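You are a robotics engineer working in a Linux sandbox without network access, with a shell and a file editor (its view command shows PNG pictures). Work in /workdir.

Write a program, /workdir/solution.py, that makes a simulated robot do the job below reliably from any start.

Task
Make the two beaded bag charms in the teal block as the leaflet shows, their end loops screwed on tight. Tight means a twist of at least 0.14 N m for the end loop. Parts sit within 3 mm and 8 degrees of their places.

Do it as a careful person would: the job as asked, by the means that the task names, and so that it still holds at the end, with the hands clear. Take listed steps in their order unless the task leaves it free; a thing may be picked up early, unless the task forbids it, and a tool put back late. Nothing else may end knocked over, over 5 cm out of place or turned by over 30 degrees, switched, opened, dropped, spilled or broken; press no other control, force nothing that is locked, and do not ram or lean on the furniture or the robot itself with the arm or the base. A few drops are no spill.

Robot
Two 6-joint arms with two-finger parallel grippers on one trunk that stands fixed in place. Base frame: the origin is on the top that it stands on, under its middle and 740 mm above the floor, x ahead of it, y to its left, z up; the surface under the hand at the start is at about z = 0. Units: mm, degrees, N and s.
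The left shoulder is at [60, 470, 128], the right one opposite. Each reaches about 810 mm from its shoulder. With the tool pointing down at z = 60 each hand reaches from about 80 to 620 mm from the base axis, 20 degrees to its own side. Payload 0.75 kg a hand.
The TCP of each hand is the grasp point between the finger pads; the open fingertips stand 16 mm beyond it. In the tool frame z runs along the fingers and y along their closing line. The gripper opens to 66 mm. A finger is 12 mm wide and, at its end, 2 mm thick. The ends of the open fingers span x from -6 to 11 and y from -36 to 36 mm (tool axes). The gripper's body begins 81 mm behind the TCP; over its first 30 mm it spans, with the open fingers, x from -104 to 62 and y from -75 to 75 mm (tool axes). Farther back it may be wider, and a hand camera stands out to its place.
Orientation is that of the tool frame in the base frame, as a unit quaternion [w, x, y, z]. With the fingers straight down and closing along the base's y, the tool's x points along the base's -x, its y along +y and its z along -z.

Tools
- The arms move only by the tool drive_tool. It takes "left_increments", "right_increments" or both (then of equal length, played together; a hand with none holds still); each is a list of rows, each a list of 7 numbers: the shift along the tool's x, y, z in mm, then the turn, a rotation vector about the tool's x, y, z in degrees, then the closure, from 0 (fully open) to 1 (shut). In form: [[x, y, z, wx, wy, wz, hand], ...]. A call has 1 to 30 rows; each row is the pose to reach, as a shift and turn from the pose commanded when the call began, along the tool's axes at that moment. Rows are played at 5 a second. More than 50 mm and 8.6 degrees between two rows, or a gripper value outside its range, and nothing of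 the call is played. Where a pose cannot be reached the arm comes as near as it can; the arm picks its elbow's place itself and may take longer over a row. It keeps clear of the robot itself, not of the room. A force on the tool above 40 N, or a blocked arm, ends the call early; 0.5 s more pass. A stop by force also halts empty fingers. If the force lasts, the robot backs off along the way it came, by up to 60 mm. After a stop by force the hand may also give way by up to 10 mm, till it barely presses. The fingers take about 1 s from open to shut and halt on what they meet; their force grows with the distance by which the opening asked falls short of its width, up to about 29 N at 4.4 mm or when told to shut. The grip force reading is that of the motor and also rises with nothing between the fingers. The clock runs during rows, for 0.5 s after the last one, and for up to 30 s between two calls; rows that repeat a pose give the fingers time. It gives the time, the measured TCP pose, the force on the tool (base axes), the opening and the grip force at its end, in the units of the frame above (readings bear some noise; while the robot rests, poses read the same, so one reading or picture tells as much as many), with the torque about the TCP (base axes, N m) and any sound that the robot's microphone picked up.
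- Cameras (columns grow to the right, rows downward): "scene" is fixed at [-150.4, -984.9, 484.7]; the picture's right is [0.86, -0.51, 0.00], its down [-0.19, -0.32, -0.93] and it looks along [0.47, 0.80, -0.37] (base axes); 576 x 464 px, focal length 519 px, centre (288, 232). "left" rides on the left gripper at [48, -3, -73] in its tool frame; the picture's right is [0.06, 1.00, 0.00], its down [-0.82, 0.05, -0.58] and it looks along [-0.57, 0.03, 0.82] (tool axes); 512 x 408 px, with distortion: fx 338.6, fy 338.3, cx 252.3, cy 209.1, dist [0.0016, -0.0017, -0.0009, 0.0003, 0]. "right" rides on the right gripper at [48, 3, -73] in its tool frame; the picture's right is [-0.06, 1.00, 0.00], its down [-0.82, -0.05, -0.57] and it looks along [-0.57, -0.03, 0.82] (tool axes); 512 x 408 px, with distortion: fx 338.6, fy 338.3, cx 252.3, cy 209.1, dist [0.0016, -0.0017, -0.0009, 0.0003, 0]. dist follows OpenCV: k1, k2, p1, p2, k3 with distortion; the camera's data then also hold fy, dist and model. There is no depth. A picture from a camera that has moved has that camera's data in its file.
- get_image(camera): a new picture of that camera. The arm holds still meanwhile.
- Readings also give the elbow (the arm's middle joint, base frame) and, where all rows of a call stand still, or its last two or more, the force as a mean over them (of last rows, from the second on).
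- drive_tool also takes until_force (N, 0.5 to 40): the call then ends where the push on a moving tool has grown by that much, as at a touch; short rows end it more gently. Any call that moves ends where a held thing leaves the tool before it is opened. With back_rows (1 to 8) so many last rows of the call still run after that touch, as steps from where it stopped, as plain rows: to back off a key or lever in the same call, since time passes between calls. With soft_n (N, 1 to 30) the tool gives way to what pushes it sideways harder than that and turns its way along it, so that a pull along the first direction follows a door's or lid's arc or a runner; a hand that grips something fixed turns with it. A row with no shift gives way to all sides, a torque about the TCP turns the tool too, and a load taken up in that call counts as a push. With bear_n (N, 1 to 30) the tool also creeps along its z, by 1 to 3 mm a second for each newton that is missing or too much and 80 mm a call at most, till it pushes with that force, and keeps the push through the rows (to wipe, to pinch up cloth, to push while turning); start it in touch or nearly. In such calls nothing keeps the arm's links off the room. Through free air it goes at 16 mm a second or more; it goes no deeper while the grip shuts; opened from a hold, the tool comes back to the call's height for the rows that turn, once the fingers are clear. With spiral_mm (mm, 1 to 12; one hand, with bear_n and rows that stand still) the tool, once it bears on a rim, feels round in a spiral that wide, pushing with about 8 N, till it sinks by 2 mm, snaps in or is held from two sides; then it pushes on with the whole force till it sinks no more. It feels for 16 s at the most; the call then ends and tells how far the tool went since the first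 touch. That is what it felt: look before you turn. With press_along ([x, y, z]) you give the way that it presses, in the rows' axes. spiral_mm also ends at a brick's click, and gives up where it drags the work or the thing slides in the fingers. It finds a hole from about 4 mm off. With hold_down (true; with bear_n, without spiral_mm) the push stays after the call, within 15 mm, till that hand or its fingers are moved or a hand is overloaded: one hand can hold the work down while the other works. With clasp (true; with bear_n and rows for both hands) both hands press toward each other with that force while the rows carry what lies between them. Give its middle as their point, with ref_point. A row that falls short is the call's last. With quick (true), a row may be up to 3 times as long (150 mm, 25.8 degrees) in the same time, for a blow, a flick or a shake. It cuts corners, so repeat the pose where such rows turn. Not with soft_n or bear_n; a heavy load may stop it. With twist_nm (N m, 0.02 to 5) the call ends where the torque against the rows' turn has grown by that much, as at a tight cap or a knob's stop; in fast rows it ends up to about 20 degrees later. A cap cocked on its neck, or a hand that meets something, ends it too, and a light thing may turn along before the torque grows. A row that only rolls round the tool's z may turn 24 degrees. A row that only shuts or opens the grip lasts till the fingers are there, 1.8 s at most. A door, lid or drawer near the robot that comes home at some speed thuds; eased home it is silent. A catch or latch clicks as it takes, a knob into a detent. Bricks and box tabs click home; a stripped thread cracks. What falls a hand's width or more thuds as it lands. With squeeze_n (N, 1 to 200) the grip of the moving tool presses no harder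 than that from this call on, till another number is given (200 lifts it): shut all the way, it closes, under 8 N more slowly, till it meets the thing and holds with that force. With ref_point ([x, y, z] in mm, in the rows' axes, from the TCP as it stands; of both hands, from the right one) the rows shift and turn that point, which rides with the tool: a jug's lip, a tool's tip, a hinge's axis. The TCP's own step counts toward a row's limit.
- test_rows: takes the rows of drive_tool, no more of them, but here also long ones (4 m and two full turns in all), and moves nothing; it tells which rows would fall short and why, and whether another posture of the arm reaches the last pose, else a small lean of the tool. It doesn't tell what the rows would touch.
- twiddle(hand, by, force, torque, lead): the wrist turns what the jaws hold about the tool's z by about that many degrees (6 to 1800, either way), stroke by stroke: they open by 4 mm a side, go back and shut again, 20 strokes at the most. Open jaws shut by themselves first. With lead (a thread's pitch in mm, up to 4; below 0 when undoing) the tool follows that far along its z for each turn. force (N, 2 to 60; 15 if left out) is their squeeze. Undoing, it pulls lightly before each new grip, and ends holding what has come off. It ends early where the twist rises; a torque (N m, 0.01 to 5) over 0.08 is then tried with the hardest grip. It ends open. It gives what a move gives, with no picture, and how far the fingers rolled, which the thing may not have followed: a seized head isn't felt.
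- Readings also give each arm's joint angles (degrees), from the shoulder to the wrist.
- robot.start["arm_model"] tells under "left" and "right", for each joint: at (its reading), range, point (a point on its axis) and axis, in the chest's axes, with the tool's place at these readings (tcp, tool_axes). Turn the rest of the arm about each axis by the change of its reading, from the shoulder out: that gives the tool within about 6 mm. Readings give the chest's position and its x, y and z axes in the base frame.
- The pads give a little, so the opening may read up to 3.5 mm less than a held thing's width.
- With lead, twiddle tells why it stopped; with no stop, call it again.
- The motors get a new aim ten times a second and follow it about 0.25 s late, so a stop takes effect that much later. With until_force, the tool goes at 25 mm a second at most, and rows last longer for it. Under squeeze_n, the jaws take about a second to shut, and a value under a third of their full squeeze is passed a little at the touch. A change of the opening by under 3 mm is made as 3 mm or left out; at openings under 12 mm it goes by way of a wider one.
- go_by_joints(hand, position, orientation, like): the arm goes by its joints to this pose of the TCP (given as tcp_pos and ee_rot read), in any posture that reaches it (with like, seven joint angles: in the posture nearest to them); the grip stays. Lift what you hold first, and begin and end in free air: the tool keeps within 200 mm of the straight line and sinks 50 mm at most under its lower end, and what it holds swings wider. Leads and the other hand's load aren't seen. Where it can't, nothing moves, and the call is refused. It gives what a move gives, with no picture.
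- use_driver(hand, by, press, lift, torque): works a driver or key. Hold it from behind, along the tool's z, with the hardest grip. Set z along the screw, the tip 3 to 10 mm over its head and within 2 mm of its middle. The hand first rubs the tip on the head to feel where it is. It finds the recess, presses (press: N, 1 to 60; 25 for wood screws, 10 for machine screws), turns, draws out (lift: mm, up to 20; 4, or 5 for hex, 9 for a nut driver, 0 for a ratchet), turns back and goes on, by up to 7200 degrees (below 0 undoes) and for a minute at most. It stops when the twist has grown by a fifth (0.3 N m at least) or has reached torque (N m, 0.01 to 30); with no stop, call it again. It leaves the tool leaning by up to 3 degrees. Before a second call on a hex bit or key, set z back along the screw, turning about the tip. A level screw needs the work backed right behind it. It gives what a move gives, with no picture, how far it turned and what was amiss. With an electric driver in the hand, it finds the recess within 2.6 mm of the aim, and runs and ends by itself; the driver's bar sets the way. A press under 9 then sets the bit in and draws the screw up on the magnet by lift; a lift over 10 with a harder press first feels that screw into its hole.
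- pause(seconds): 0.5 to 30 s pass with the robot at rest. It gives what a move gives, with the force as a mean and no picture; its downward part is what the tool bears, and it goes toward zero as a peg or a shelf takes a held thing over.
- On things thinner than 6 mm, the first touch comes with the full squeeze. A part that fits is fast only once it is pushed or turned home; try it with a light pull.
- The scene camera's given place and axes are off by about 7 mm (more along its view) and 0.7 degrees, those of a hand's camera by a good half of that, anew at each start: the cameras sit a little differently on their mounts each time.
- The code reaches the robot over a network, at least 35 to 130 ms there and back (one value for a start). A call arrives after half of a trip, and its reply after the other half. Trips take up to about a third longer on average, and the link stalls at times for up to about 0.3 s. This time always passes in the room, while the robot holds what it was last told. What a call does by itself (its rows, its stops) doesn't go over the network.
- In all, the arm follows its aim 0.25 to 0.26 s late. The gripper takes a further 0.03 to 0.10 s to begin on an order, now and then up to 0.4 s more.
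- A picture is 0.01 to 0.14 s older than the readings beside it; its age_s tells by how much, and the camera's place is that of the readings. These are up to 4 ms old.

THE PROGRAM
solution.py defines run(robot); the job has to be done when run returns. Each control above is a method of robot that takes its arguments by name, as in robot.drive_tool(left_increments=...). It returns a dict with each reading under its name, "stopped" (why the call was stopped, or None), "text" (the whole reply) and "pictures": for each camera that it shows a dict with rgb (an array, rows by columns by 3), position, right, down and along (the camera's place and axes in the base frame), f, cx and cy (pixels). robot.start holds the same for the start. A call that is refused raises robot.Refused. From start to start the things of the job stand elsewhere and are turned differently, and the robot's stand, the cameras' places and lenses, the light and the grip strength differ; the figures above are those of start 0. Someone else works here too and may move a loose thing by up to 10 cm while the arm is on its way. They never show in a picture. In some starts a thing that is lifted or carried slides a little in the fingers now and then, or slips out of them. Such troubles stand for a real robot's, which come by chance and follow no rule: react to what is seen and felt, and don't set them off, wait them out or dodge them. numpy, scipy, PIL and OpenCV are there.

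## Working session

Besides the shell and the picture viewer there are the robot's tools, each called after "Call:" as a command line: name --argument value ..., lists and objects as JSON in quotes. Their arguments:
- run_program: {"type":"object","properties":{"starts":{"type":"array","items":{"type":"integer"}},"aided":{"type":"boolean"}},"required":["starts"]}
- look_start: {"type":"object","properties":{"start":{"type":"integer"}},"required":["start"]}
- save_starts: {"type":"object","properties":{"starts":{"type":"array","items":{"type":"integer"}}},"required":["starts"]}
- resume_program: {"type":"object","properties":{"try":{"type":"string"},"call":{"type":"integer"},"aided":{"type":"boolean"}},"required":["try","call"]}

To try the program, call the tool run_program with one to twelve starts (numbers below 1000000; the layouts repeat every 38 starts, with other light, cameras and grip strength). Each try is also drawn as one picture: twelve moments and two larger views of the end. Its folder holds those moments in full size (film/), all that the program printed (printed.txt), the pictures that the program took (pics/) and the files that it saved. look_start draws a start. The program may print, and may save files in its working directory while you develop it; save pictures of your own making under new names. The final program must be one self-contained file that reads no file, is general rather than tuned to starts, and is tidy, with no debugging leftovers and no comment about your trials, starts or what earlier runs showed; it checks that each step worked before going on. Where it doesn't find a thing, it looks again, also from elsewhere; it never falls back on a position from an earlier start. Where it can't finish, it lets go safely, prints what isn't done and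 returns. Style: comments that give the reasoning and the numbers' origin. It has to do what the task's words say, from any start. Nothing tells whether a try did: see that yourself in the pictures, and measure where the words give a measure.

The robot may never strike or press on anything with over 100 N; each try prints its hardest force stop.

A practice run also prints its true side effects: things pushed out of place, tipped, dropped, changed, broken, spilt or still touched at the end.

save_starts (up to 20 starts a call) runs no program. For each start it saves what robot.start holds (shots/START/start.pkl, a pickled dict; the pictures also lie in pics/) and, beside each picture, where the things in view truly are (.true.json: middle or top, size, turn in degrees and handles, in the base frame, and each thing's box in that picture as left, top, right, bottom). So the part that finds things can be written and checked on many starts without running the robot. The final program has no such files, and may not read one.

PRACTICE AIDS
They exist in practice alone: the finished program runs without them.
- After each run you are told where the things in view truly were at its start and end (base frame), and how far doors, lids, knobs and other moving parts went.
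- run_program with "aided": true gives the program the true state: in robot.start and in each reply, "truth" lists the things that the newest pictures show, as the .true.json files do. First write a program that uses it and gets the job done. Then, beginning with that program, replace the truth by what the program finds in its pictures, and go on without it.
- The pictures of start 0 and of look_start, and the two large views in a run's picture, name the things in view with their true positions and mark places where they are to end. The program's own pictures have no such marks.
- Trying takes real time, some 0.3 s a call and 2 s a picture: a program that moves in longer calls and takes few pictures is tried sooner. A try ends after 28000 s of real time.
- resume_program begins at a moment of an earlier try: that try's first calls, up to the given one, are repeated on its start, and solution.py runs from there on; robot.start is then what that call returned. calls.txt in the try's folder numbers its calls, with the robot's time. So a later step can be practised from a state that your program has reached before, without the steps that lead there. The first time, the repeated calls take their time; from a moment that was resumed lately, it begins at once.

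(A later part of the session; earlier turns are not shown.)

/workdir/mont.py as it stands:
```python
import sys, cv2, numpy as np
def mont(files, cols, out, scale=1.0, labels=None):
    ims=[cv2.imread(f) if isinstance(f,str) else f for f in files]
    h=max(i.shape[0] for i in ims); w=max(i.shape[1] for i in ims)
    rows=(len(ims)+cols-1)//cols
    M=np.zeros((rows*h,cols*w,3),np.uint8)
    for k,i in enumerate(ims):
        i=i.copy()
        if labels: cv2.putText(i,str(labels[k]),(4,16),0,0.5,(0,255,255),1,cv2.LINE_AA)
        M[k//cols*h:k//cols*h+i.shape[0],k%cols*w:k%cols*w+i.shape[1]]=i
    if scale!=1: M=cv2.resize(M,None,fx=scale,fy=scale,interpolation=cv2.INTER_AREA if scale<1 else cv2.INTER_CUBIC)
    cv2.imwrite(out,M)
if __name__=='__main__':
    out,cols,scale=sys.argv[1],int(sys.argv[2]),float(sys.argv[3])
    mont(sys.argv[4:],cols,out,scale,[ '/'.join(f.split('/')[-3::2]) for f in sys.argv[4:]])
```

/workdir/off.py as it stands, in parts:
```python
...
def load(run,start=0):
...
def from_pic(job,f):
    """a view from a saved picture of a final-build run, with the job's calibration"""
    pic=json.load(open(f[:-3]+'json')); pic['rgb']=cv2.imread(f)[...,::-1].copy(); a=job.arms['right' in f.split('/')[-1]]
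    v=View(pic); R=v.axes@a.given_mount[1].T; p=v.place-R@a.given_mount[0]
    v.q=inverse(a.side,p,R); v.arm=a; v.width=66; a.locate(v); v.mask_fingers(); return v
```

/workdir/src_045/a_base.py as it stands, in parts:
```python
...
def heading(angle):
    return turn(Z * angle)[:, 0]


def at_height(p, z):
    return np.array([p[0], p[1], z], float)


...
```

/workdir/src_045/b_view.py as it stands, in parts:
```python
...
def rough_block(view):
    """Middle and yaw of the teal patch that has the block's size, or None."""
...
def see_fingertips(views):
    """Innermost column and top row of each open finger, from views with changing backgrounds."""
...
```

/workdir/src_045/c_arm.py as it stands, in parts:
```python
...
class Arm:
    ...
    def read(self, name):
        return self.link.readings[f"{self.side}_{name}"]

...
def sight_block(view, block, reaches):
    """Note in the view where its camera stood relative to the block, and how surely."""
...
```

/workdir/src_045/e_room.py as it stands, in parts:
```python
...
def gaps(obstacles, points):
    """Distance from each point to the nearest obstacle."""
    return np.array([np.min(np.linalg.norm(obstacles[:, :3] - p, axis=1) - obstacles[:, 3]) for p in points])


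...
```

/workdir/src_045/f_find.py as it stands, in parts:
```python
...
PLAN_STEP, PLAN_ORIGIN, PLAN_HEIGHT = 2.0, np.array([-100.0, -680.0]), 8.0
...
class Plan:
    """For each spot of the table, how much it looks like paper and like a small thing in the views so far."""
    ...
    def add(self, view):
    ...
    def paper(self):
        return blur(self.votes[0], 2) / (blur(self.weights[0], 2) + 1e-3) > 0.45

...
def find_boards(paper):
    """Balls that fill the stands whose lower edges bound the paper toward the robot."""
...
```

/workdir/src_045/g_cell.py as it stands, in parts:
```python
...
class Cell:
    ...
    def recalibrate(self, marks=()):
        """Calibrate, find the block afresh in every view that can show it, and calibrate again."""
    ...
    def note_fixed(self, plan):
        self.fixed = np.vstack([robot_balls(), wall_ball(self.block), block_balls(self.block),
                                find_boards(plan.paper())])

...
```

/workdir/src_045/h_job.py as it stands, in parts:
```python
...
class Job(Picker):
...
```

View /workdir/tmp/k.png

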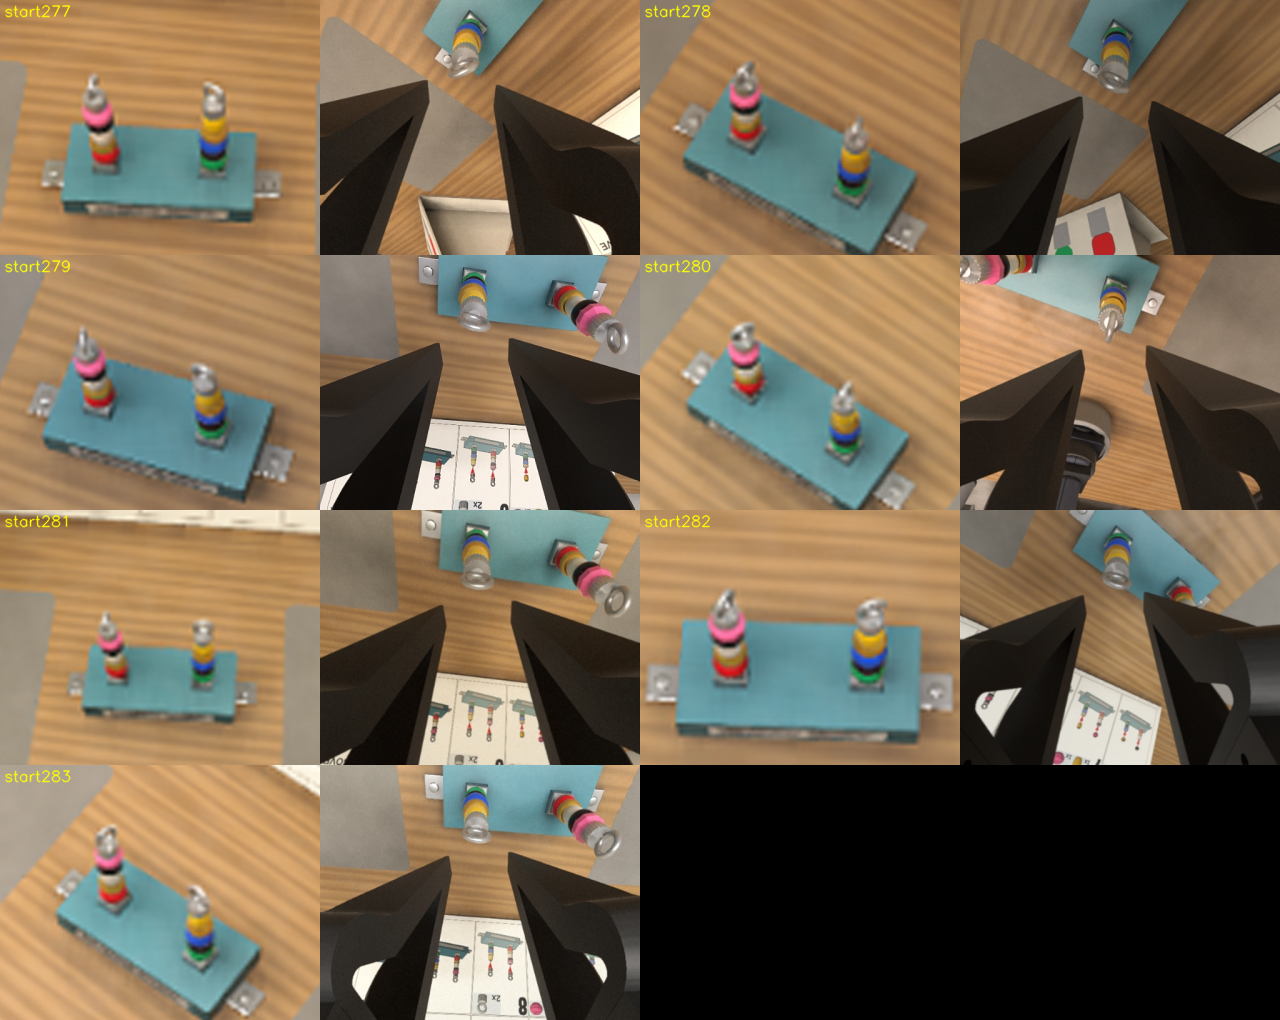

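View /workdir/runs/050_start281/film.png

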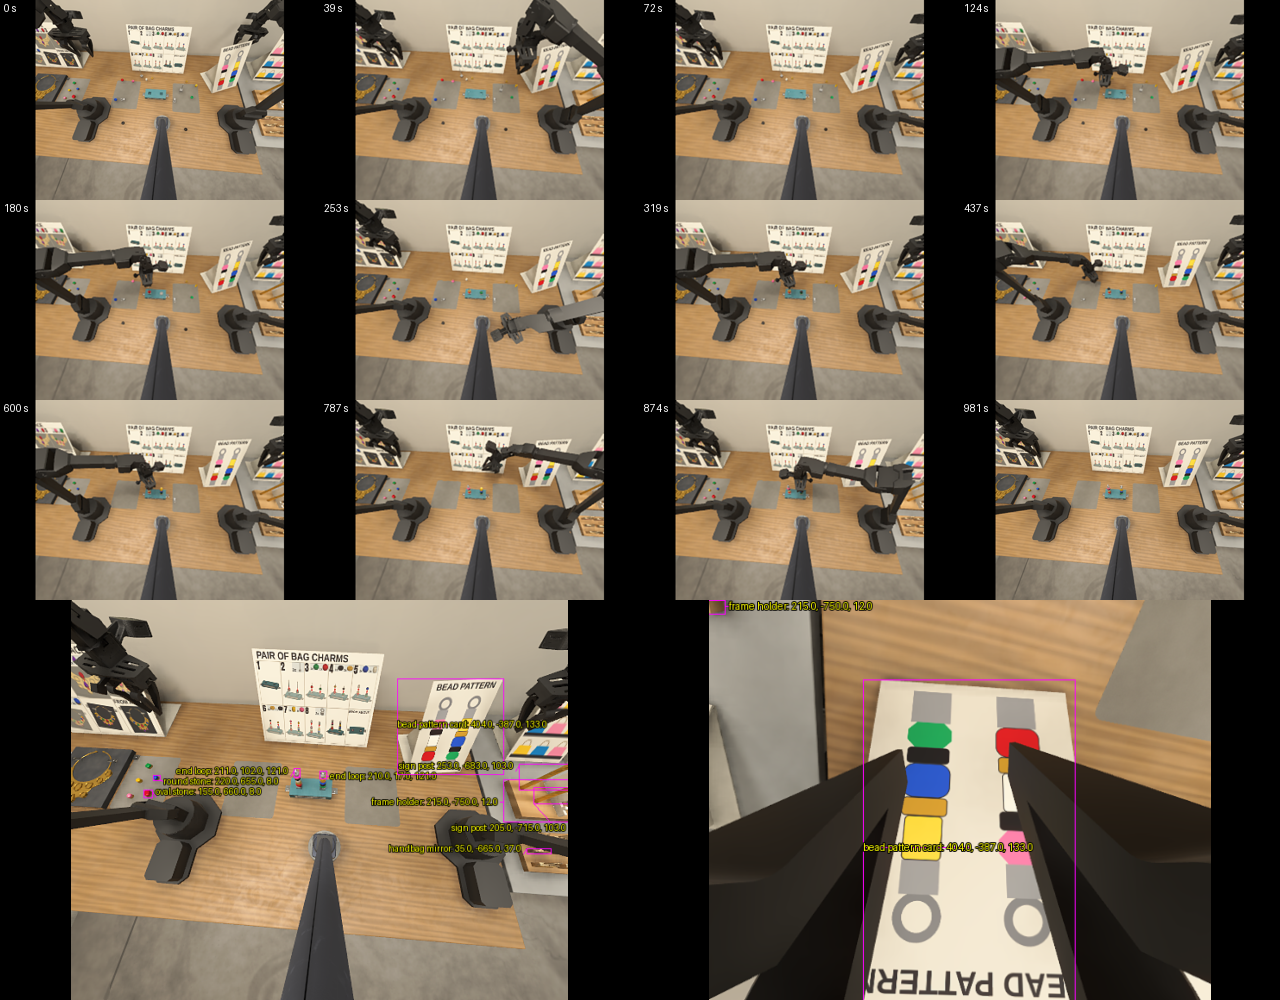

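```bash
cd /workdir && cat > w1.py <<'EOF'
from off import *
import os
run=sys.argv[1]; t0,t1=map(float,sys.argv[2:4])
T={int(l.split()[0]):float(l.split()[1]) for l in open(f'runs/{run}/calls.txt') if l.split()[0].isdigit()}
ims=[];L=[]
for f in sorted(glob.glob(f'runs/{run}/pics/*_[lr]*.png'),key=lambda f:int(os.path.basename(f).split('_')[0])):
    n=int(os.path.basename(f).split('_')[0]); pic=json.load(open(f[:-3]+'json'))
    t=T.get(n,0)
    if t0<=t<=t1:
        print(n,t,os.path.basename(f),np.round(pic['position']),np.round(pic['along'],2),np.round(pic['right'],2))
        if 'right' in f.split('/')[-1]: ims.append(cv2.resize(cv2.imread(f),(256,204),interpolation=cv2.INTER_AREA)); L.append('%d %.0f'%(n,t))
mont(ims[:30],5,'tmp/k.png',labels=L[:30])
EOF
python3 w1.py 050_start281 315 440; head -5 runs/050_start281/calls.txt; cat x7.py; cat build.sh
```

```text
205 318.5 205_right.png [ 103. -143.   95.] [-0.48  0.25 -0.84] [-0.4  -0.91 -0.05]
210 324.8 210_right.png [232. -12. 245.] [-0.31  0.44 -0.84] [-0.75 -0.66 -0.07]
221 340.2 221_right.png [235. -12. 232.] [-0.31  0.43 -0.85] [-0.74 -0.67 -0.06]
225 344.3 225_left.png [294. 165. 152.] [ 0.47 -0.4  -0.79] [0.67 0.74 0.02]
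230 350.5 230_left.png [295. 166.  91.] [ 0.47 -0.39 -0.79] [0.66 0.75 0.02]
234 354.5 234_left.png [180. 134. 244.] [ 0.35 -0.5  -0.79] [0.83 0.55 0.02]
242 364.2 242_left.png [182. 131. 230.] [ 0.35 -0.5  -0.79] [0.84 0.55 0.02]
244 366.6 244_left.png [146. 344. 159.] [ 0.16 -0.35 -0.92] [0.95 0.3  0.05]
249 372.9 249_left.png [138. 359. 101.] [ 0.17 -0.34 -0.92] [0.94 0.33 0.05]
255 381.4 255_left.png [329.  27. 138.] [-0.24 -0.23 -0.94] [ 0.53 -0.84  0.07]
261 388.8 261_left.png [310.  61. 153.] [ 0.08 -0.59 -0.8 ] [1.   0.06 0.05]
266 395.7 266_left.png [308.  60.  88.] [ 0.09 -0.59 -0.8 ] [0.99 0.09 0.04]
271 404.6 271_left.png [247.  16. 242.] [-0.54 -0.06 -0.84] [ 0.06 -1.    0.03]
282 416.8 282_left.png [249.  15. 234.] [-0.54 -0.06 -0.84] [ 0.06 -1.    0.03]
287 422.2 287_left.png [  0. 291. 148.] [-0.25 -0.55 -0.79] [ 0.89 -0.46  0.04]
292 433.9 292_left.png [ -1. 290.  88.] [-0.24 -0.56 -0.79] [ 0.91 -0.41  0.02]
295 435.8 295_left.png [192. 140. 238.] [ 0.22 -0.57 -0.79] [0.95 0.32 0.04]
1 0.8 s drive_tool
2 2.0 s drive_tool
3 2.9 s go_by_joints
4 4.4 s drive_tool
5 6.9 s drive_tool

def experiment(job):
    job.survey(); job.take_stock(PATTERN["left"] + PATTERN["right"]); STATES[CALLS[0]]=state(job)
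#!/bin/bash
# ./build.sh dev [RUN CALL [EXPERIMENT.py]] | ./build.sh final
if [ "$1" = final ]; then cat src/*.py | grep -v '# DEV$' > solution.py
else cat src/*.py dev.py $4 > solution.py; [ -n "$2" ] && sed -i "s/^RESUME=None/RESUME=('$2',$3)/" solution.py; fi
python3 -m py_compile solution.py
```

View /workdir/tmp/k.png

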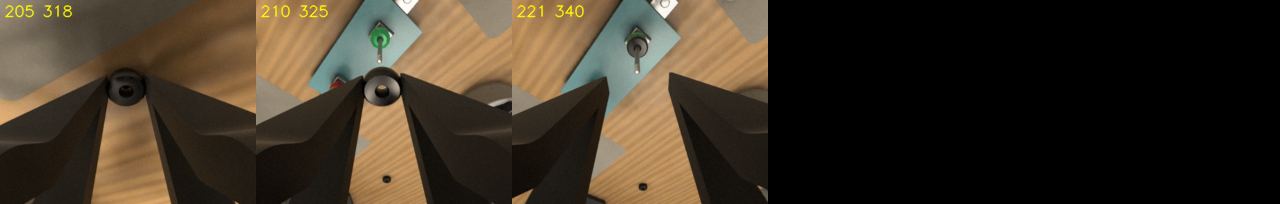

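```bash
cd /workdir && cat > w1.py <<'EOF'
from off import *
import os
run=sys.argv[1]; t0,t1=map(float,sys.argv[2:4])
G=[(int(l.split()[0]),float(l.split()[1])) for l in open(f'runs/{run}/calls.txt') if 'get_image' in l]
F=[f for f in sorted(glob.glob(f'runs/{run}/pics/*_[lr]*.png'),key=lambda f:int(os.path.basename(f).split('_')[0])) if not os.path.basename(f).startswith('000')]
print(len(G),len(F))
for (c,t),f in zip(G,F):
    pic=json.load(open(f[:-3]+'json'))
    if t0<=t<=t1: print(c,t,os.path.basename(f),np.round(pic['position']),np.round(pic['along'],2),np.round(pic['right'],2))
ims=[cv2.resize(cv2.imread(f)[40:260,330:576],None,fx=1.7,fy=1.7,interpolation=cv2.INTER_CUBIC) for f in sorted(glob.glob(f'runs/{run}/film/*.png'))]
mont(ims,4,'tmp/k.png',labels=[os.path.basename(f) for f in sorted(glob.glob(f'runs/{run}/film/*.png'))])
EOF
python3 w1.py 050_start281 230 620
```

```text
93 93
148 242.1 175_left.png [203. 139. 231.] [ 0.07 -0.6  -0.8 ] [1.   0.06 0.04]
152 252.2 179_right.png [  -6. -188.  152.] [-0.24  0.54 -0.81] [-0.87 -0.49 -0.07]
157 256.9 185_right.png [ -15. -185.   94.] [-0.27  0.52 -0.81] [-0.85 -0.53 -0.05]
165 268.3 194_right.png [ 106. -126.  134.] [-0.52  0.04 -0.85] [-0.02 -1.   -0.03]
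171 275.0 200_right.png [ 105. -140.  154.] [-0.49  0.22 -0.84] [-0.34 -0.94 -0.05]
176 279.7 205_right.png [ 103. -143.   95.] [-0.48  0.25 -0.84] [-0.4  -0.91 -0.05]
180 284.7 210_right.png [232. -12. 245.] [-0.31  0.44 -0.84] [-0.75 -0.66 -0.07]
191 296.8 221_right.png [235. -12. 232.] [-0.31  0.43 -0.85] [-0.74 -0.67 -0.06]
194 306.8 225_left.png [294. 165. 152.] [ 0.47 -0.4  -0.79] [0.67 0.74 0.02]
199 311.6 230_left.png [295. 166.  91.] [ 0.47 -0.39 -0.79] [0.66 0.75 0.02]
203 315.9 234_left.png [180. 134. 244.] [ 0.35 -0.5  -0.79] [0.83 0.55 0.02]
210 324.8 242_left.png [182. 131. 230.] [ 0.35 -0.5  -0.79] [0.84 0.55 0.02]
212 328.6 244_left.png [146. 344. 159.] [ 0.16 -0.35 -0.92] [0.95 0.3  0.05]
217 333.3 249_left.png [138. 359. 101.] [ 0.17 -0.34 -0.92] [0.94 0.33 0.05]
222 340.3 255_left.png [329.  27. 138.] [-0.24 -0.23 -0.94] [ 0.53 -0.84  0.07]
228 348.7 261_left.png [310.  61. 153.] [ 0.08 -0.59 -0.8 ] [1.   0.06 0.05]
233 353.5 266_left.png [308.  60.  88.] [ 0.09 -0.59 -0.8 ] [0.99 0.09 0.04]
237 359.4 271_left.png [247.  16. 242.] [-0.54 -0.06 -0.84] [ 0.06 -1.    0.03]
248 371.3 282_left.png [249.  15. 234.] [-0.54 -0.06 -0.84] [ 0.06 -1.    0.03]
252 378.2 287_left.png [  0. 291. 148.] [-0.25 -0.55 -0.79] [ 0.89 -0.46  0.04]
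257 382.9 292_left.png [ -1. 290.  88.] [-0.24 -0.56 -0.79] [ 0.91 -0.41  0.02]
260 387.5 295_left.png [192. 140. 238.] [ 0.22 -0.57 -0.79] [0.95 0.32 0.04]
267 395.8 303_left.png [191. 138. 230.] [ 0.22 -0.57 -0.79] [0.95 0.31 0.04]
270 403.7 306_right.png [ 303. -196.  151.] [ 0.48  0.38 -0.79] [-0.69  0.72 -0.06]
275 408.4 311_right.png [ 302. -197.   89.] [ 0.45  0.41 -0.8 ] [-0.73  0.68 -0.06]
279 413.4 315_right.png [188. -19. 242.] [ 0.24  0.56 -0.8 ] [-0.95  0.31 -0.07]
290 425.0 327_right.png [191. -18. 232.] [ 0.24  0.55 -0.8 ] [-0.95  0.31 -0.07]
293 434.0 330_left.png [278. 273. 150.] [ 0.47 -0.39 -0.79] [0.67 0.74 0.03]
298 438.7 336_left.png [277. 271.  90.] [ 0.47 -0.39 -0.79] [0.66 0.76 0.02]
302 443.5 340_left.png [190. 140. 240.] [ 0.22 -0.57 -0.79] [0.95 0.31 0.04]
310 452.4 348_left.png [191. 140. 229.] [ 0.21 -0.57 -0.79] [0.95 0.31 0.03]
313 459.8 351_right.png [ 268. -266.  154.] [ 0.46  0.38 -0.8 ] [-0.7   0.72 -0.06]
318 464.6 357_right.png [ 265. -265.   93.] [ 0.46  0.39 -0.8 ] [-0.69  0.72 -0.05]
321 469.2 360_right.png [187. -20. 246.] [ 0.24  0.55 -0.8 ] [-0.95  0.31 -0.07]
331 480.3 370_right.png [190. -22. 234.] [ 0.24  0.55 -0.8 ] [-0.95  0.31 -0.08]
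334 489.1 374_left.png [152. 270. 157.] [ 0.1  -0.28 -0.95] [0.99 0.14 0.06]
339 493.6 379_left.png [149. 291.  99.] [ 0.08 -0.29 -0.95] [1.   0.07 0.06]
344 499.8 384_left.png [316. 105. 138.] [-0.04 -0.28 -0.96] [ 0.92 -0.39  0.08]
353 514.9 394_left.png [344. 148. 141.] [-0.04 -0.03 -1.  ] [-0.92  0.4   0.02]
358 519.4 399_left.png [321. 113.  96.] [-0.04 -0.03 -1.  ] [-0.92  0.39  0.02]
364 529.5 405_left.png [354. 185.  60.] [-0.39 -0.91 -0.14] [ 0.92 -0.39 -0.04]
373 540.9 415_left.png [297. 132. 148.] [ 0.28 -0.54 -0.79] [0.91 0.42 0.04]
378 545.6 420_left.png [301. 137.  88.] [ 0.22 -0.56 -0.8 ] [0.95 0.32 0.04]
382 551.3 424_left.png [160.  94. 237.] [ 0.61  0.01 -0.79] [-0.06  1.   -0.03]
```

View /workdir/tmp/k.png

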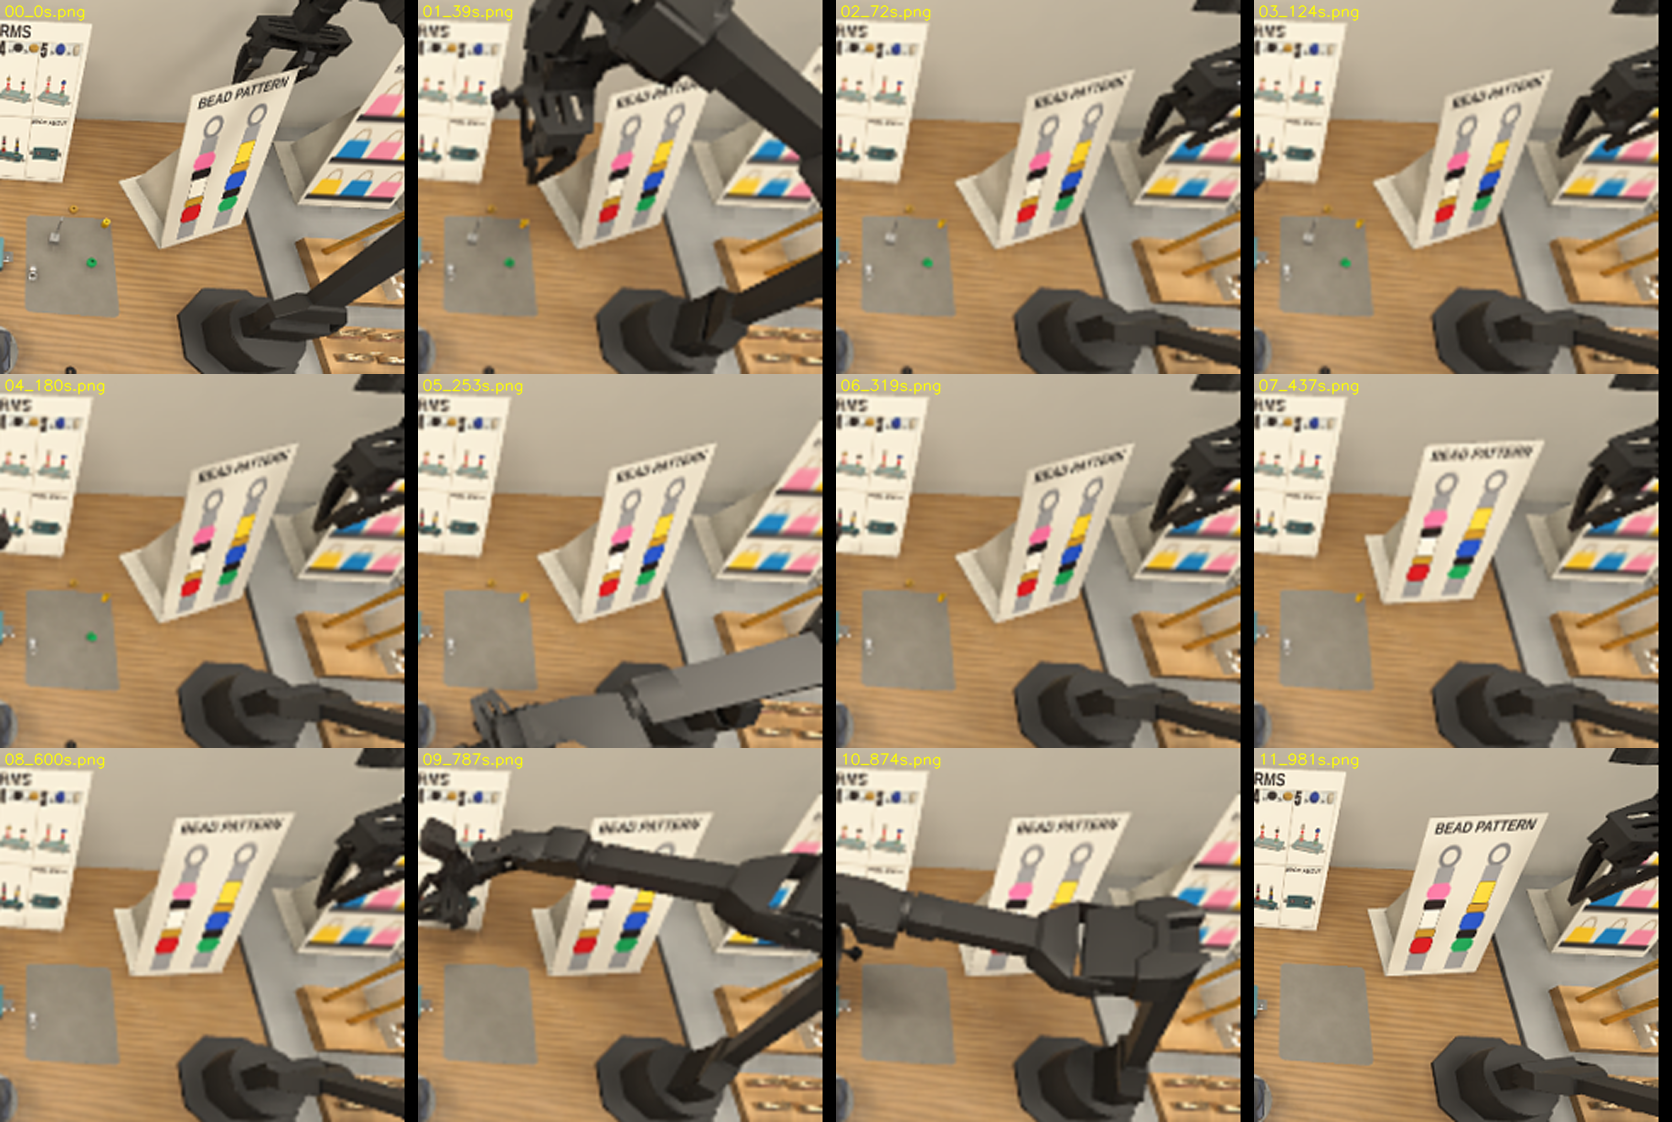

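Call:
save_starts --starts '[281,277]'

```text
shots/281: start.pkl, pics/000_scene.true.json, pics/000_right.true.json, pics/000_left.true.json
shots/277: start.pkl, pics/000_scene.true.json, pics/000_right.true.json, pics/000_left.true.json
```

```bash
cd /workdir && cat > w2.py <<'EOF'
# replay the survey of a final-build run from its saved pictures
from off import *
import os
def survey(run):
    s=int(run.split('start')[1])
    class Rb: pass
    Rb.start=pickle.load(open(f'shots/{s}/start.pkl','rb')); job=Job(Rb)
    F=[f for f in sorted(glob.glob(f'runs/{run}/pics/*_[lr]*.png'),key=lambda f:int(os.path.basename(f).split('_')[0])) if not os.path.basename(f).startswith('000')]
    V=[from_pic(job,f) for f in F[:36]]
    high=[v.tool[0][2]>270 for v in V]
    # survey = up to the last high view
    n=max(i for i,h in enumerate(high) if h)+1
    n=max(n,18); V=V[:n]
    g=[]
    for v in V[:10]:
        b=rough_block(v)
        if b is not None:
            sight_block(v,b,(20,12,8,4,2,2)); g+=[b]*bool(v.sighting)
    for a in job.arms: a.fingertips=see_fingertips([v for v in V if v.arm is a])
    job.views=V; job.block=np.median(g,axis=0); job.recalibrate(); job.recalibrate()
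    return job,V,F
if __name__=='__main__':
    job,V,F=survey(sys.argv[1]); print(len(V),job.block,[np.round(v.tool[0]) for v in V])
    plan=Plan(V); job.note_fixed(plan); B=find_boards(plan.paper())
    pickle.dump((job.block,[a.errors for a in job.arms],job.fixed),open('tmp/w2_%s.pkl'%sys.argv[1],'wb'))
    im=np.dstack([np.clip(255*plan.votes[0]/(plan.weights[0]+1e-3),0,255)]*3).astype(np.uint8)
    im[plan.paper()]=(im[plan.paper()]*0.5+np.array([0,100,0])).astype(np.uint8)
    for b in B:
        i,j=((b[:2]-PLAN_ORIGIN)/PLAN_STEP).astype(int); cv2.circle(im,(int(j),int(i)),1,(0,0,255),-1)
    cv2.imwrite('tmp/k.png',cv2.resize(im[::-1,::-1],None,fx=1.8,fy=1.8))
EOF
sleep 20; time python3 w2.py 050_start281; cat shots/281/pics/*scene.true.json | head -c 100
```

```text
calibration [207.82  61.03   0.33] 11 0 3.8469741601536485
calibration [206.5   60.88   0.44] 15 0 5.17339331607485
18 [206.5   60.88   0.44] [array([126., 268., 309.]), array([129., 149., 311.]), array([218., 150., 313.]), array([213., 267., 313.]), array([303., 266., 310.]), array([ 121., -262.,  308.]), array([ 214., -145.,  310.]), array([ 307., -144.,  308.]), array([ 125., -144.,  309.]), array([ 211., -261.,  313.]), array([241.,  47., 168.]), array([251., -37., 152.]), array([199.,  30., 160.]), array([176.,  52., 174.]), array([233.,  76., 159.]), array([235., 152., 146.]), array([193.,  85., 149.]), array([174.,  62., 163.])]
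{"time_s": 0.0, "things": [{"name": "charm bar", "centre": [364.0, 185.0, 49.0], "size": [20.0, 20.0
real	0m7.616s
user	0m7.243s
sys	0m0.630s
```

View /workdir/tmp/k.png

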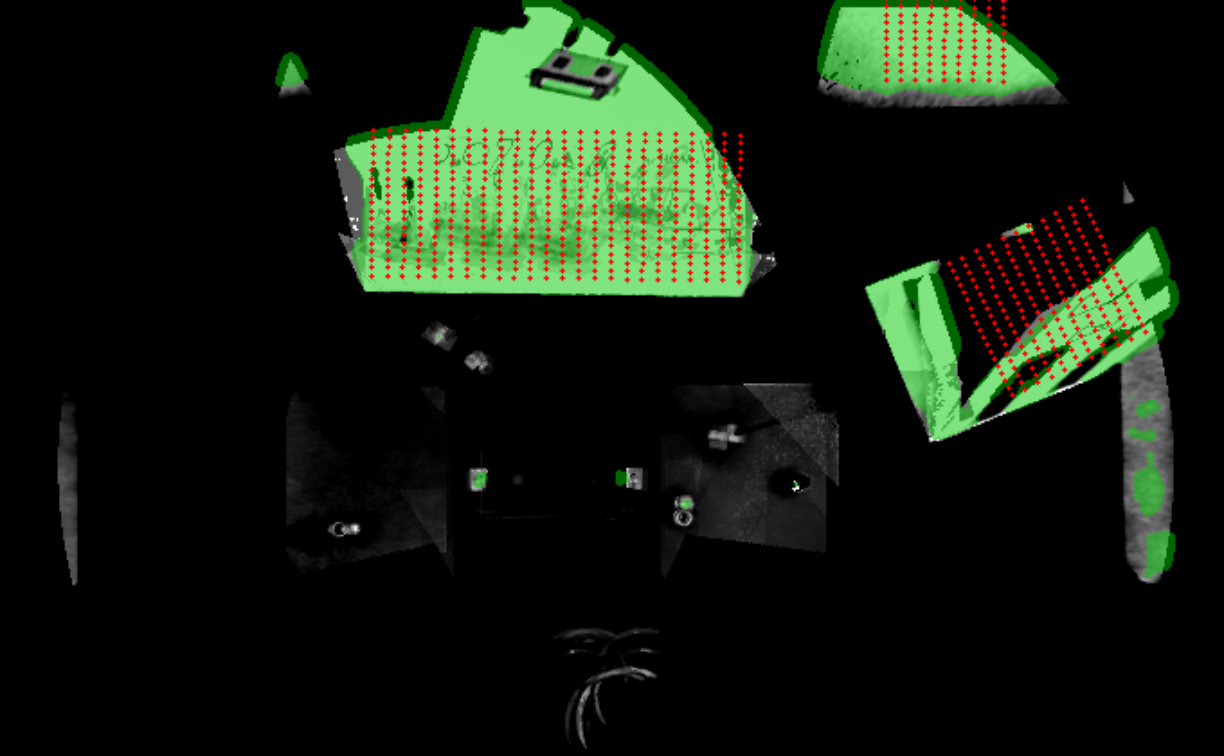

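Call:
save_starts --starts '[305,262,255,258,238,246,247,248,249,250,251,252,253,254,256,257,259,260]'

```text
shots/305: start.pkl, pics/000_scene.true.json, pics/000_right.true.json, pics/000_left.true.json
shots/262: start.pkl, pics/000_scene.true.json, pics/000_right.true.json, pics/000_left.true.json
shots/255: start.pkl, pics/000_scene.true.json, pics/000_right.true.json, pics/000_left.true.json
shots/258: start.pkl, pics/000_scene.true.json, pics/000_right.true.json, pics/000_left.true.json
shots/238: start.pkl, pics/000_scene.true.json, pics/000_right.true.json, pics/000_left.true.json
shots/246: start.pkl, pics/000_scene.true.json, pics/000_right.true.json, pics/000_left.true.json
shots/247: start.pkl, pics/000_scene.true.json, pics/000_right.true.json, pics/000_left.true.json
shots/248: start.pkl, pics/000_scene.true.json, pics/000_right.true.json, pics/000_left.true.json
shots/249: start.pkl, pics/000_scene.true.json, pics/000_right.true.json, pics/000_left.true.json
shots/250: start.pkl, pics/000_scene.true.json, pics/000_right.true.json, pics/000_left.true.json
shots/251: start.pkl, pics/000_scene.true.json, pics/000_right.true.json, pics/000_left.true.json
shots/252: start.pkl, pics/000_scene.true.json, pics/000_right.true.json, pics/000_left.true.json
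shots/253: start.pkl, pics/000_scene.true.json, pics/000_right.true.json, pics/000_left.true.json
shots/254: start.pkl, pics/000_scene.true.json, pics/000_right.true.json, pics/000_left.true.json
shots/256: start.pkl, pics/000_scene.true.json, pics/000_right.true.json, pics/000_left.true.json
shots/257: start.pkl, pics/000_scene.true.json, pics/000_right.true.json, pics/000_left.true.json
shots/259: start.pkl, pics/000_scene.true.json, pics/000_right.true.json, pics/000_left.true.json
shots/260: start.pkl, pics/000_scene.true.json, pics/000_right.true.json, pics/000_left.true.json
```

Call:
save_starts --starts '[261,263,264,265,266,268,269,270,271,272,273,274,275,278,279,280,282,283]'

```text
shots/261: start.pkl, pics/000_scene.true.json, pics/000_right.true.json, pics/000_left.true.json
shots/263: start.pkl, pics/000_scene.true.json, pics/000_right.true.json, pics/000_left.true.json
shots/264: start.pkl, pics/000_scene.true.json, pics/000_right.true.json, pics/000_left.true.json
shots/265: start.pkl, pics/000_scene.true.json, pics/000_right.true.json, pics/000_left.true.json
shots/266: start.pkl, pics/000_scene.true.json, pics/000_right.true.json, pics/000_left.true.json
shots/268: start.pkl, pics/000_scene.true.json, pics/000_right.true.json, pics/000_left.true.json
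shots/269: start.pkl, pics/000_scene.true.json, pics/000_right.true.json, pics/000_left.true.json
shots/270: start.pkl, pics/000_scene.true.json, pics/000_right.true.json, pics/000_left.true.json
shots/271: start.pkl, pics/000_scene.true.json, pics/000_right.true.json, pics/000_left.true.json
shots/272: start.pkl, pics/000_scene.true.json, pics/000_right.true.json, pics/000_left.true.json
shots/273: start.pkl, pics/000_scene.true.json, pics/000_right.true.json, pics/000_left.true.json
shots/274: start.pkl, pics/000_scene.true.json, pics/000_right.true.json, pics/000_left.true.json
shots/275: start.pkl, pics/000_scene.true.json, pics/000_right.true.json, pics/000_left.true.json
shots/278: start.pkl, pics/000_scene.true.json, pics/000_right.true.json, pics/000_left.true.json
shots/279: start.pkl, pics/000_scene.true.json, pics/000_right.true.json, pics/000_left.true.json
shots/280: start.pkl, pics/000_scene.true.json, pics/000_right.true.json, pics/000_left.true.json
shots/282: start.pkl, pics/000_scene.true.json, pics/000_right.true.json, pics/000_left.true.json
shots/283: start.pkl, pics/000_scene.true.json, pics/000_right.true.json, pics/000_left.true.json
```

```bash
cd /workdir && cat > w3.py <<'EOF'
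from w2 import *
import w2,off
runs=sorted(os.path.basename(d) for k in ('045','046','047','048','049','050') for d in glob.glob(f'runs/{k}_start*'))[int(sys.argv[1])::2]
for run in runs:
    try:
        job,V,F=survey(run)
        plan=Plan(V)
        pickle.dump((job.block,[a.errors for a in job.arms],plan.paper(),len(V)),open(f'tmp/w3_{run}.pkl','wb'))
    except Exception as e: print(run,'ERR',repr(e))
EOF
export OMP_NUM_THREADS=1 OPENBLAS_NUM_THREADS=1; (python3 w3.py 0 | grep -v calibration) & (python3 w3.py 1 | grep -v calibration); wait; ls tmp/w3_* | wc -l; python3 - <<'EOF'
import json
for t in json.load(open('/workdir/shots/281/pics/000_scene.true.json'))['things']:
    if 'card' in t['name'] or 'leaf' in t['name']: print(t)
for t in json.load(open('/workdir/shots/283/pics/000_scene.true.json'))['things']:
    if 'card' in t['name'] or 'leaf' in t['name']: print(t)
EOF
```

```text
38
{'name': 'bead pattern card', 'centre': [374.0, -411.0, 133.0], 'size': [200.0, 193.0, 265.0], 'yaw': -68.0, 'tilt': 0, 'foot_top_z': [0.0, 265.0], 'box': [381, 93, 504, 216]}
{'name': 'display plan card', 'centre': [479.0, -780.0, 133.0], 'size': [200.0, 193.0, 265.0], 'yaw': -90.0, 'tilt': 0, 'foot_top_z': [0.0, 265.0], 'box': [486, 77, 576, 189]}
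{'name': 'leaflet', 'centre': [543.0, -31.0, 133.0], 'size': [420.0, 193.0, 265.0], 'yaw': -92.0, 'tilt': 0, 'foot_top_z': [0.0, 265.0], 'box': [256, 19, 436, 211]}
{'name': 'bead pattern card', 'centre': [518.0, -421.0, 133.0], 'size': [200.0, 193.0, 265.0], 'yaw': -66.0, 'tilt': 0, 'foot_top_z': [0.0, 265.0], 'box': [415, 139, 550, 272]}
```

```bash
cd /workdir && cat > w4.py <<'EOF'
from off import *
import os
if os.path.exists('w_new.py') and 'old' not in sys.argv: exec(open('w_new.py').read())
truth={}
for f in glob.glob('shots/*/pics/*.true.json'):
    s=int(f.split('/')[1])%38
    for t in json.load(open(f))['things']:
        if t['name'] in('bead pattern card','leaflet') and abs(t['centre'][1])<700: truth.setdefault(s,{})[t['name']]=t
        if 'bead' in t['name'] and 'card' not in t['name'] or t['name'] in('charm bar','end loop'): truth.setdefault(s,{}).setdefault('parts',set()).add(tuple(t['centre']))
ims=[];L=[]
def px(p): 
    i,j=(np.asarray(p)[:2]-PLAN_ORIGIN)/PLAN_STEP; return int(j),int(i)
for f in sorted(glob.glob('tmp/w3_*.pkl'),key=lambda f:int(f.split('start')[1][:-4])%38):
    s=int(f.split('start')[1][:-4]); block,E,paper,n=pickle.load(open(f,'rb')); B=find_boards(paper)
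    im=np.dstack([paper*110]*3).astype(np.uint8)
    for b in B: cv2.circle(im,px(b),2,(0,0,255),-1)
    out=[]
    for name in('leaflet','bead pattern card'):
        t=truth[s%38].get(name)
        if not t: out.append('?'); continue
        u=heading(t['yaw']); back=heading(t['yaw']+90); c=at_height(t['centre'],0)-back*t['size'][1]/2; w=t['size'][0]
        cv2.polylines(im,[np.array([px(c-u*w/2),px(c+u*w/2),px(c+u*w/2+back*193),px(c-u*w/2+back*193)])],True,(0,255,0),2)
        ts=np.linspace(-w/2,w/2,41); g=gaps(B,[c+u*k+back*55+Z*100 for k in ts]) if len(B) else 999+0*ts
        out.append('%s ends %3.0f %3.0f max %3.0f'%(name[:4],g[0],g[-1],g.max()))
    P=np.array(list(truth[s%38]['parts'])); 
    print(s,s%38,n,*out,'parts gap %.0f'%gaps(B,P).min(),len(B),sep=' | ')
    ims.append(cv2.resize(im[100:][::-1,::-1],(306,144),interpolation=cv2.INTER_AREA)); L.append(str(s))
mont(ims,5,'tmp/k.png',labels=L)
EOF
python3 w4.py old
```

```text
266 | 0 | 18 | leaf ends   6   3 max   6 | bead ends  10  -2 max  10 | parts gap 60 | 2205
305 | 1 | 18 | leaf ends  13  -6 max  13 | bead ends   7  -1 max   7 | parts gap 40 | 1665
268 | 2 | 18 | leaf ends  19  -1 max  19 | bead ends   1  -2 max   1 | parts gap 69 | 1980
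269 | 3 | 29 | leaf ends  18  -3 max  18 | ? | parts gap 23 | 2970
270 | 4 | 18 | leaf ends  -2  -4 max  -2 | ? | parts gap 51 | 1080
271 | 5 | 18 | leaf ends -12   1 max   1 | bead ends  -5   3 max   3 | parts gap 81 | 1665
272 | 6 | 18 | leaf ends  -1  14 max  14 | bead ends   6   4 max   6 | parts gap 91 | 2025
273 | 7 | 18 | ? | bead ends   2  -8 max   2 | parts gap 44 | 2430
274 | 8 | 18 | leaf ends   4  -8 max   4 | bead ends  -6  74 max  74 | parts gap 52 | 1395
275 | 9 | 18 | leaf ends  -2  -4 max  -2 | bead ends   3  10 max  10 | parts gap 57 | 1530
238 | 10 | 18 | leaf ends   9   0 max   9 | bead ends   1   2 max   3 | parts gap 117 | 1620
277 | 11 | 18 | leaf ends  -1  -4 max  -1 | bead ends  72  -3 max  72 | parts gap 48 | 1440
278 | 12 | 18 | leaf ends  -6  -5 max  -4 | bead ends  -2  -7 max  -1 | parts gap 53 | 2880
279 | 13 | 18 | leaf ends  -9  -0 max  -0 | bead ends   4   1 max   4 | parts gap 42 | 1890
280 | 14 | 18 | leaf ends  -4  -3 max  -2 | bead ends   0  -4 max   0 | parts gap 54 | 2385
281 | 15 | 18 | ? | bead ends  87  -3 max  87 | parts gap 64 | 1980
282 | 16 | 18 | leaf ends   2  -8 max   2 | bead ends -11 -11 max  -5 | parts gap 82 | 1935
283 | 17 | 18 | leaf ends   1  -6 max   1 | bead ends   1 -12 max   1 | parts gap 63 | 1620
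246 | 18 | 18 | ? | bead ends  -0   2 max   2 | parts gap 69 | 2070
247 | 19 | 18 | leaf ends   0   7 max   7 | bead ends   1  15 max  15 | parts gap 65 | 1575
248 | 20 | 18 | leaf ends  -1   1 max   1 | bead ends   4  -1 max   4 | parts gap 65 | 2520
249 | 21 | 22 | leaf ends  10  -4 max  10 | bead ends  67  -4 max  67 | parts gap 29 | 2700
250 | 22 | 18 | ? | bead ends  -5  71 max  71 | parts gap 76 | 1440
251 | 23 | 18 | leaf ends  12  -7 max  12 | bead ends   3  48 max  48 | parts gap 80 | 1395
252 | 24 | 18 | leaf ends  62  -4 max  62 | bead ends   8   3 max   8 | parts gap 44 | 1935
253 | 25 | 36 | leaf ends   2  32 max  32 | bead ends  -1  59 max  59 | parts gap -6 | 1665
254 | 26 | 18 | leaf ends  -1  -2 max  -1 | bead ends   4   4 max   4 | parts gap 63 | 1620
255 | 27 | 18 | leaf ends  -7  -1 max  -1 | ? | parts gap 57 | 1485
256 | 28 | 33 | leaf ends  -7  -5 max  -3 | bead ends  91 282 max 282 | parts gap 42 | 1080
257 | 29 | 18 | leaf ends  -1   8 max   8 | ? | parts gap 51 | 1530
258 | 30 | 18 | leaf ends   1  -4 max   1 | ? | parts gap 46 | 1980
259 | 31 | 18 | leaf ends   1  -5 max   1 | ? | parts gap 86 | 1080
260 | 32 | 18 | leaf ends  -6  -2 max  -1 | bead ends  -7  -4 max  -3 | parts gap 95 | 2025
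261 | 33 | 18 | leaf ends  -0   4 max   4 | bead ends   0  -0 max   2 | parts gap 94 | 1620
262 | 34 | 33 | leaf ends  -3   2 max   2 | bead ends   3  -1 max   3 | parts gap -7 | 2430
263 | 35 | 18 | leaf ends   1  -7 max   1 | ? | parts gap 46 | 1575
264 | 36 | 18 | leaf ends   8  -8 max   8 | bead ends  10  -7 max  10 | parts gap 43 | 1575
265 | 37 | 18 | leaf ends  13  -8 max  13 | bead ends   4 -11 max   4 | parts gap 65 | 1575
```

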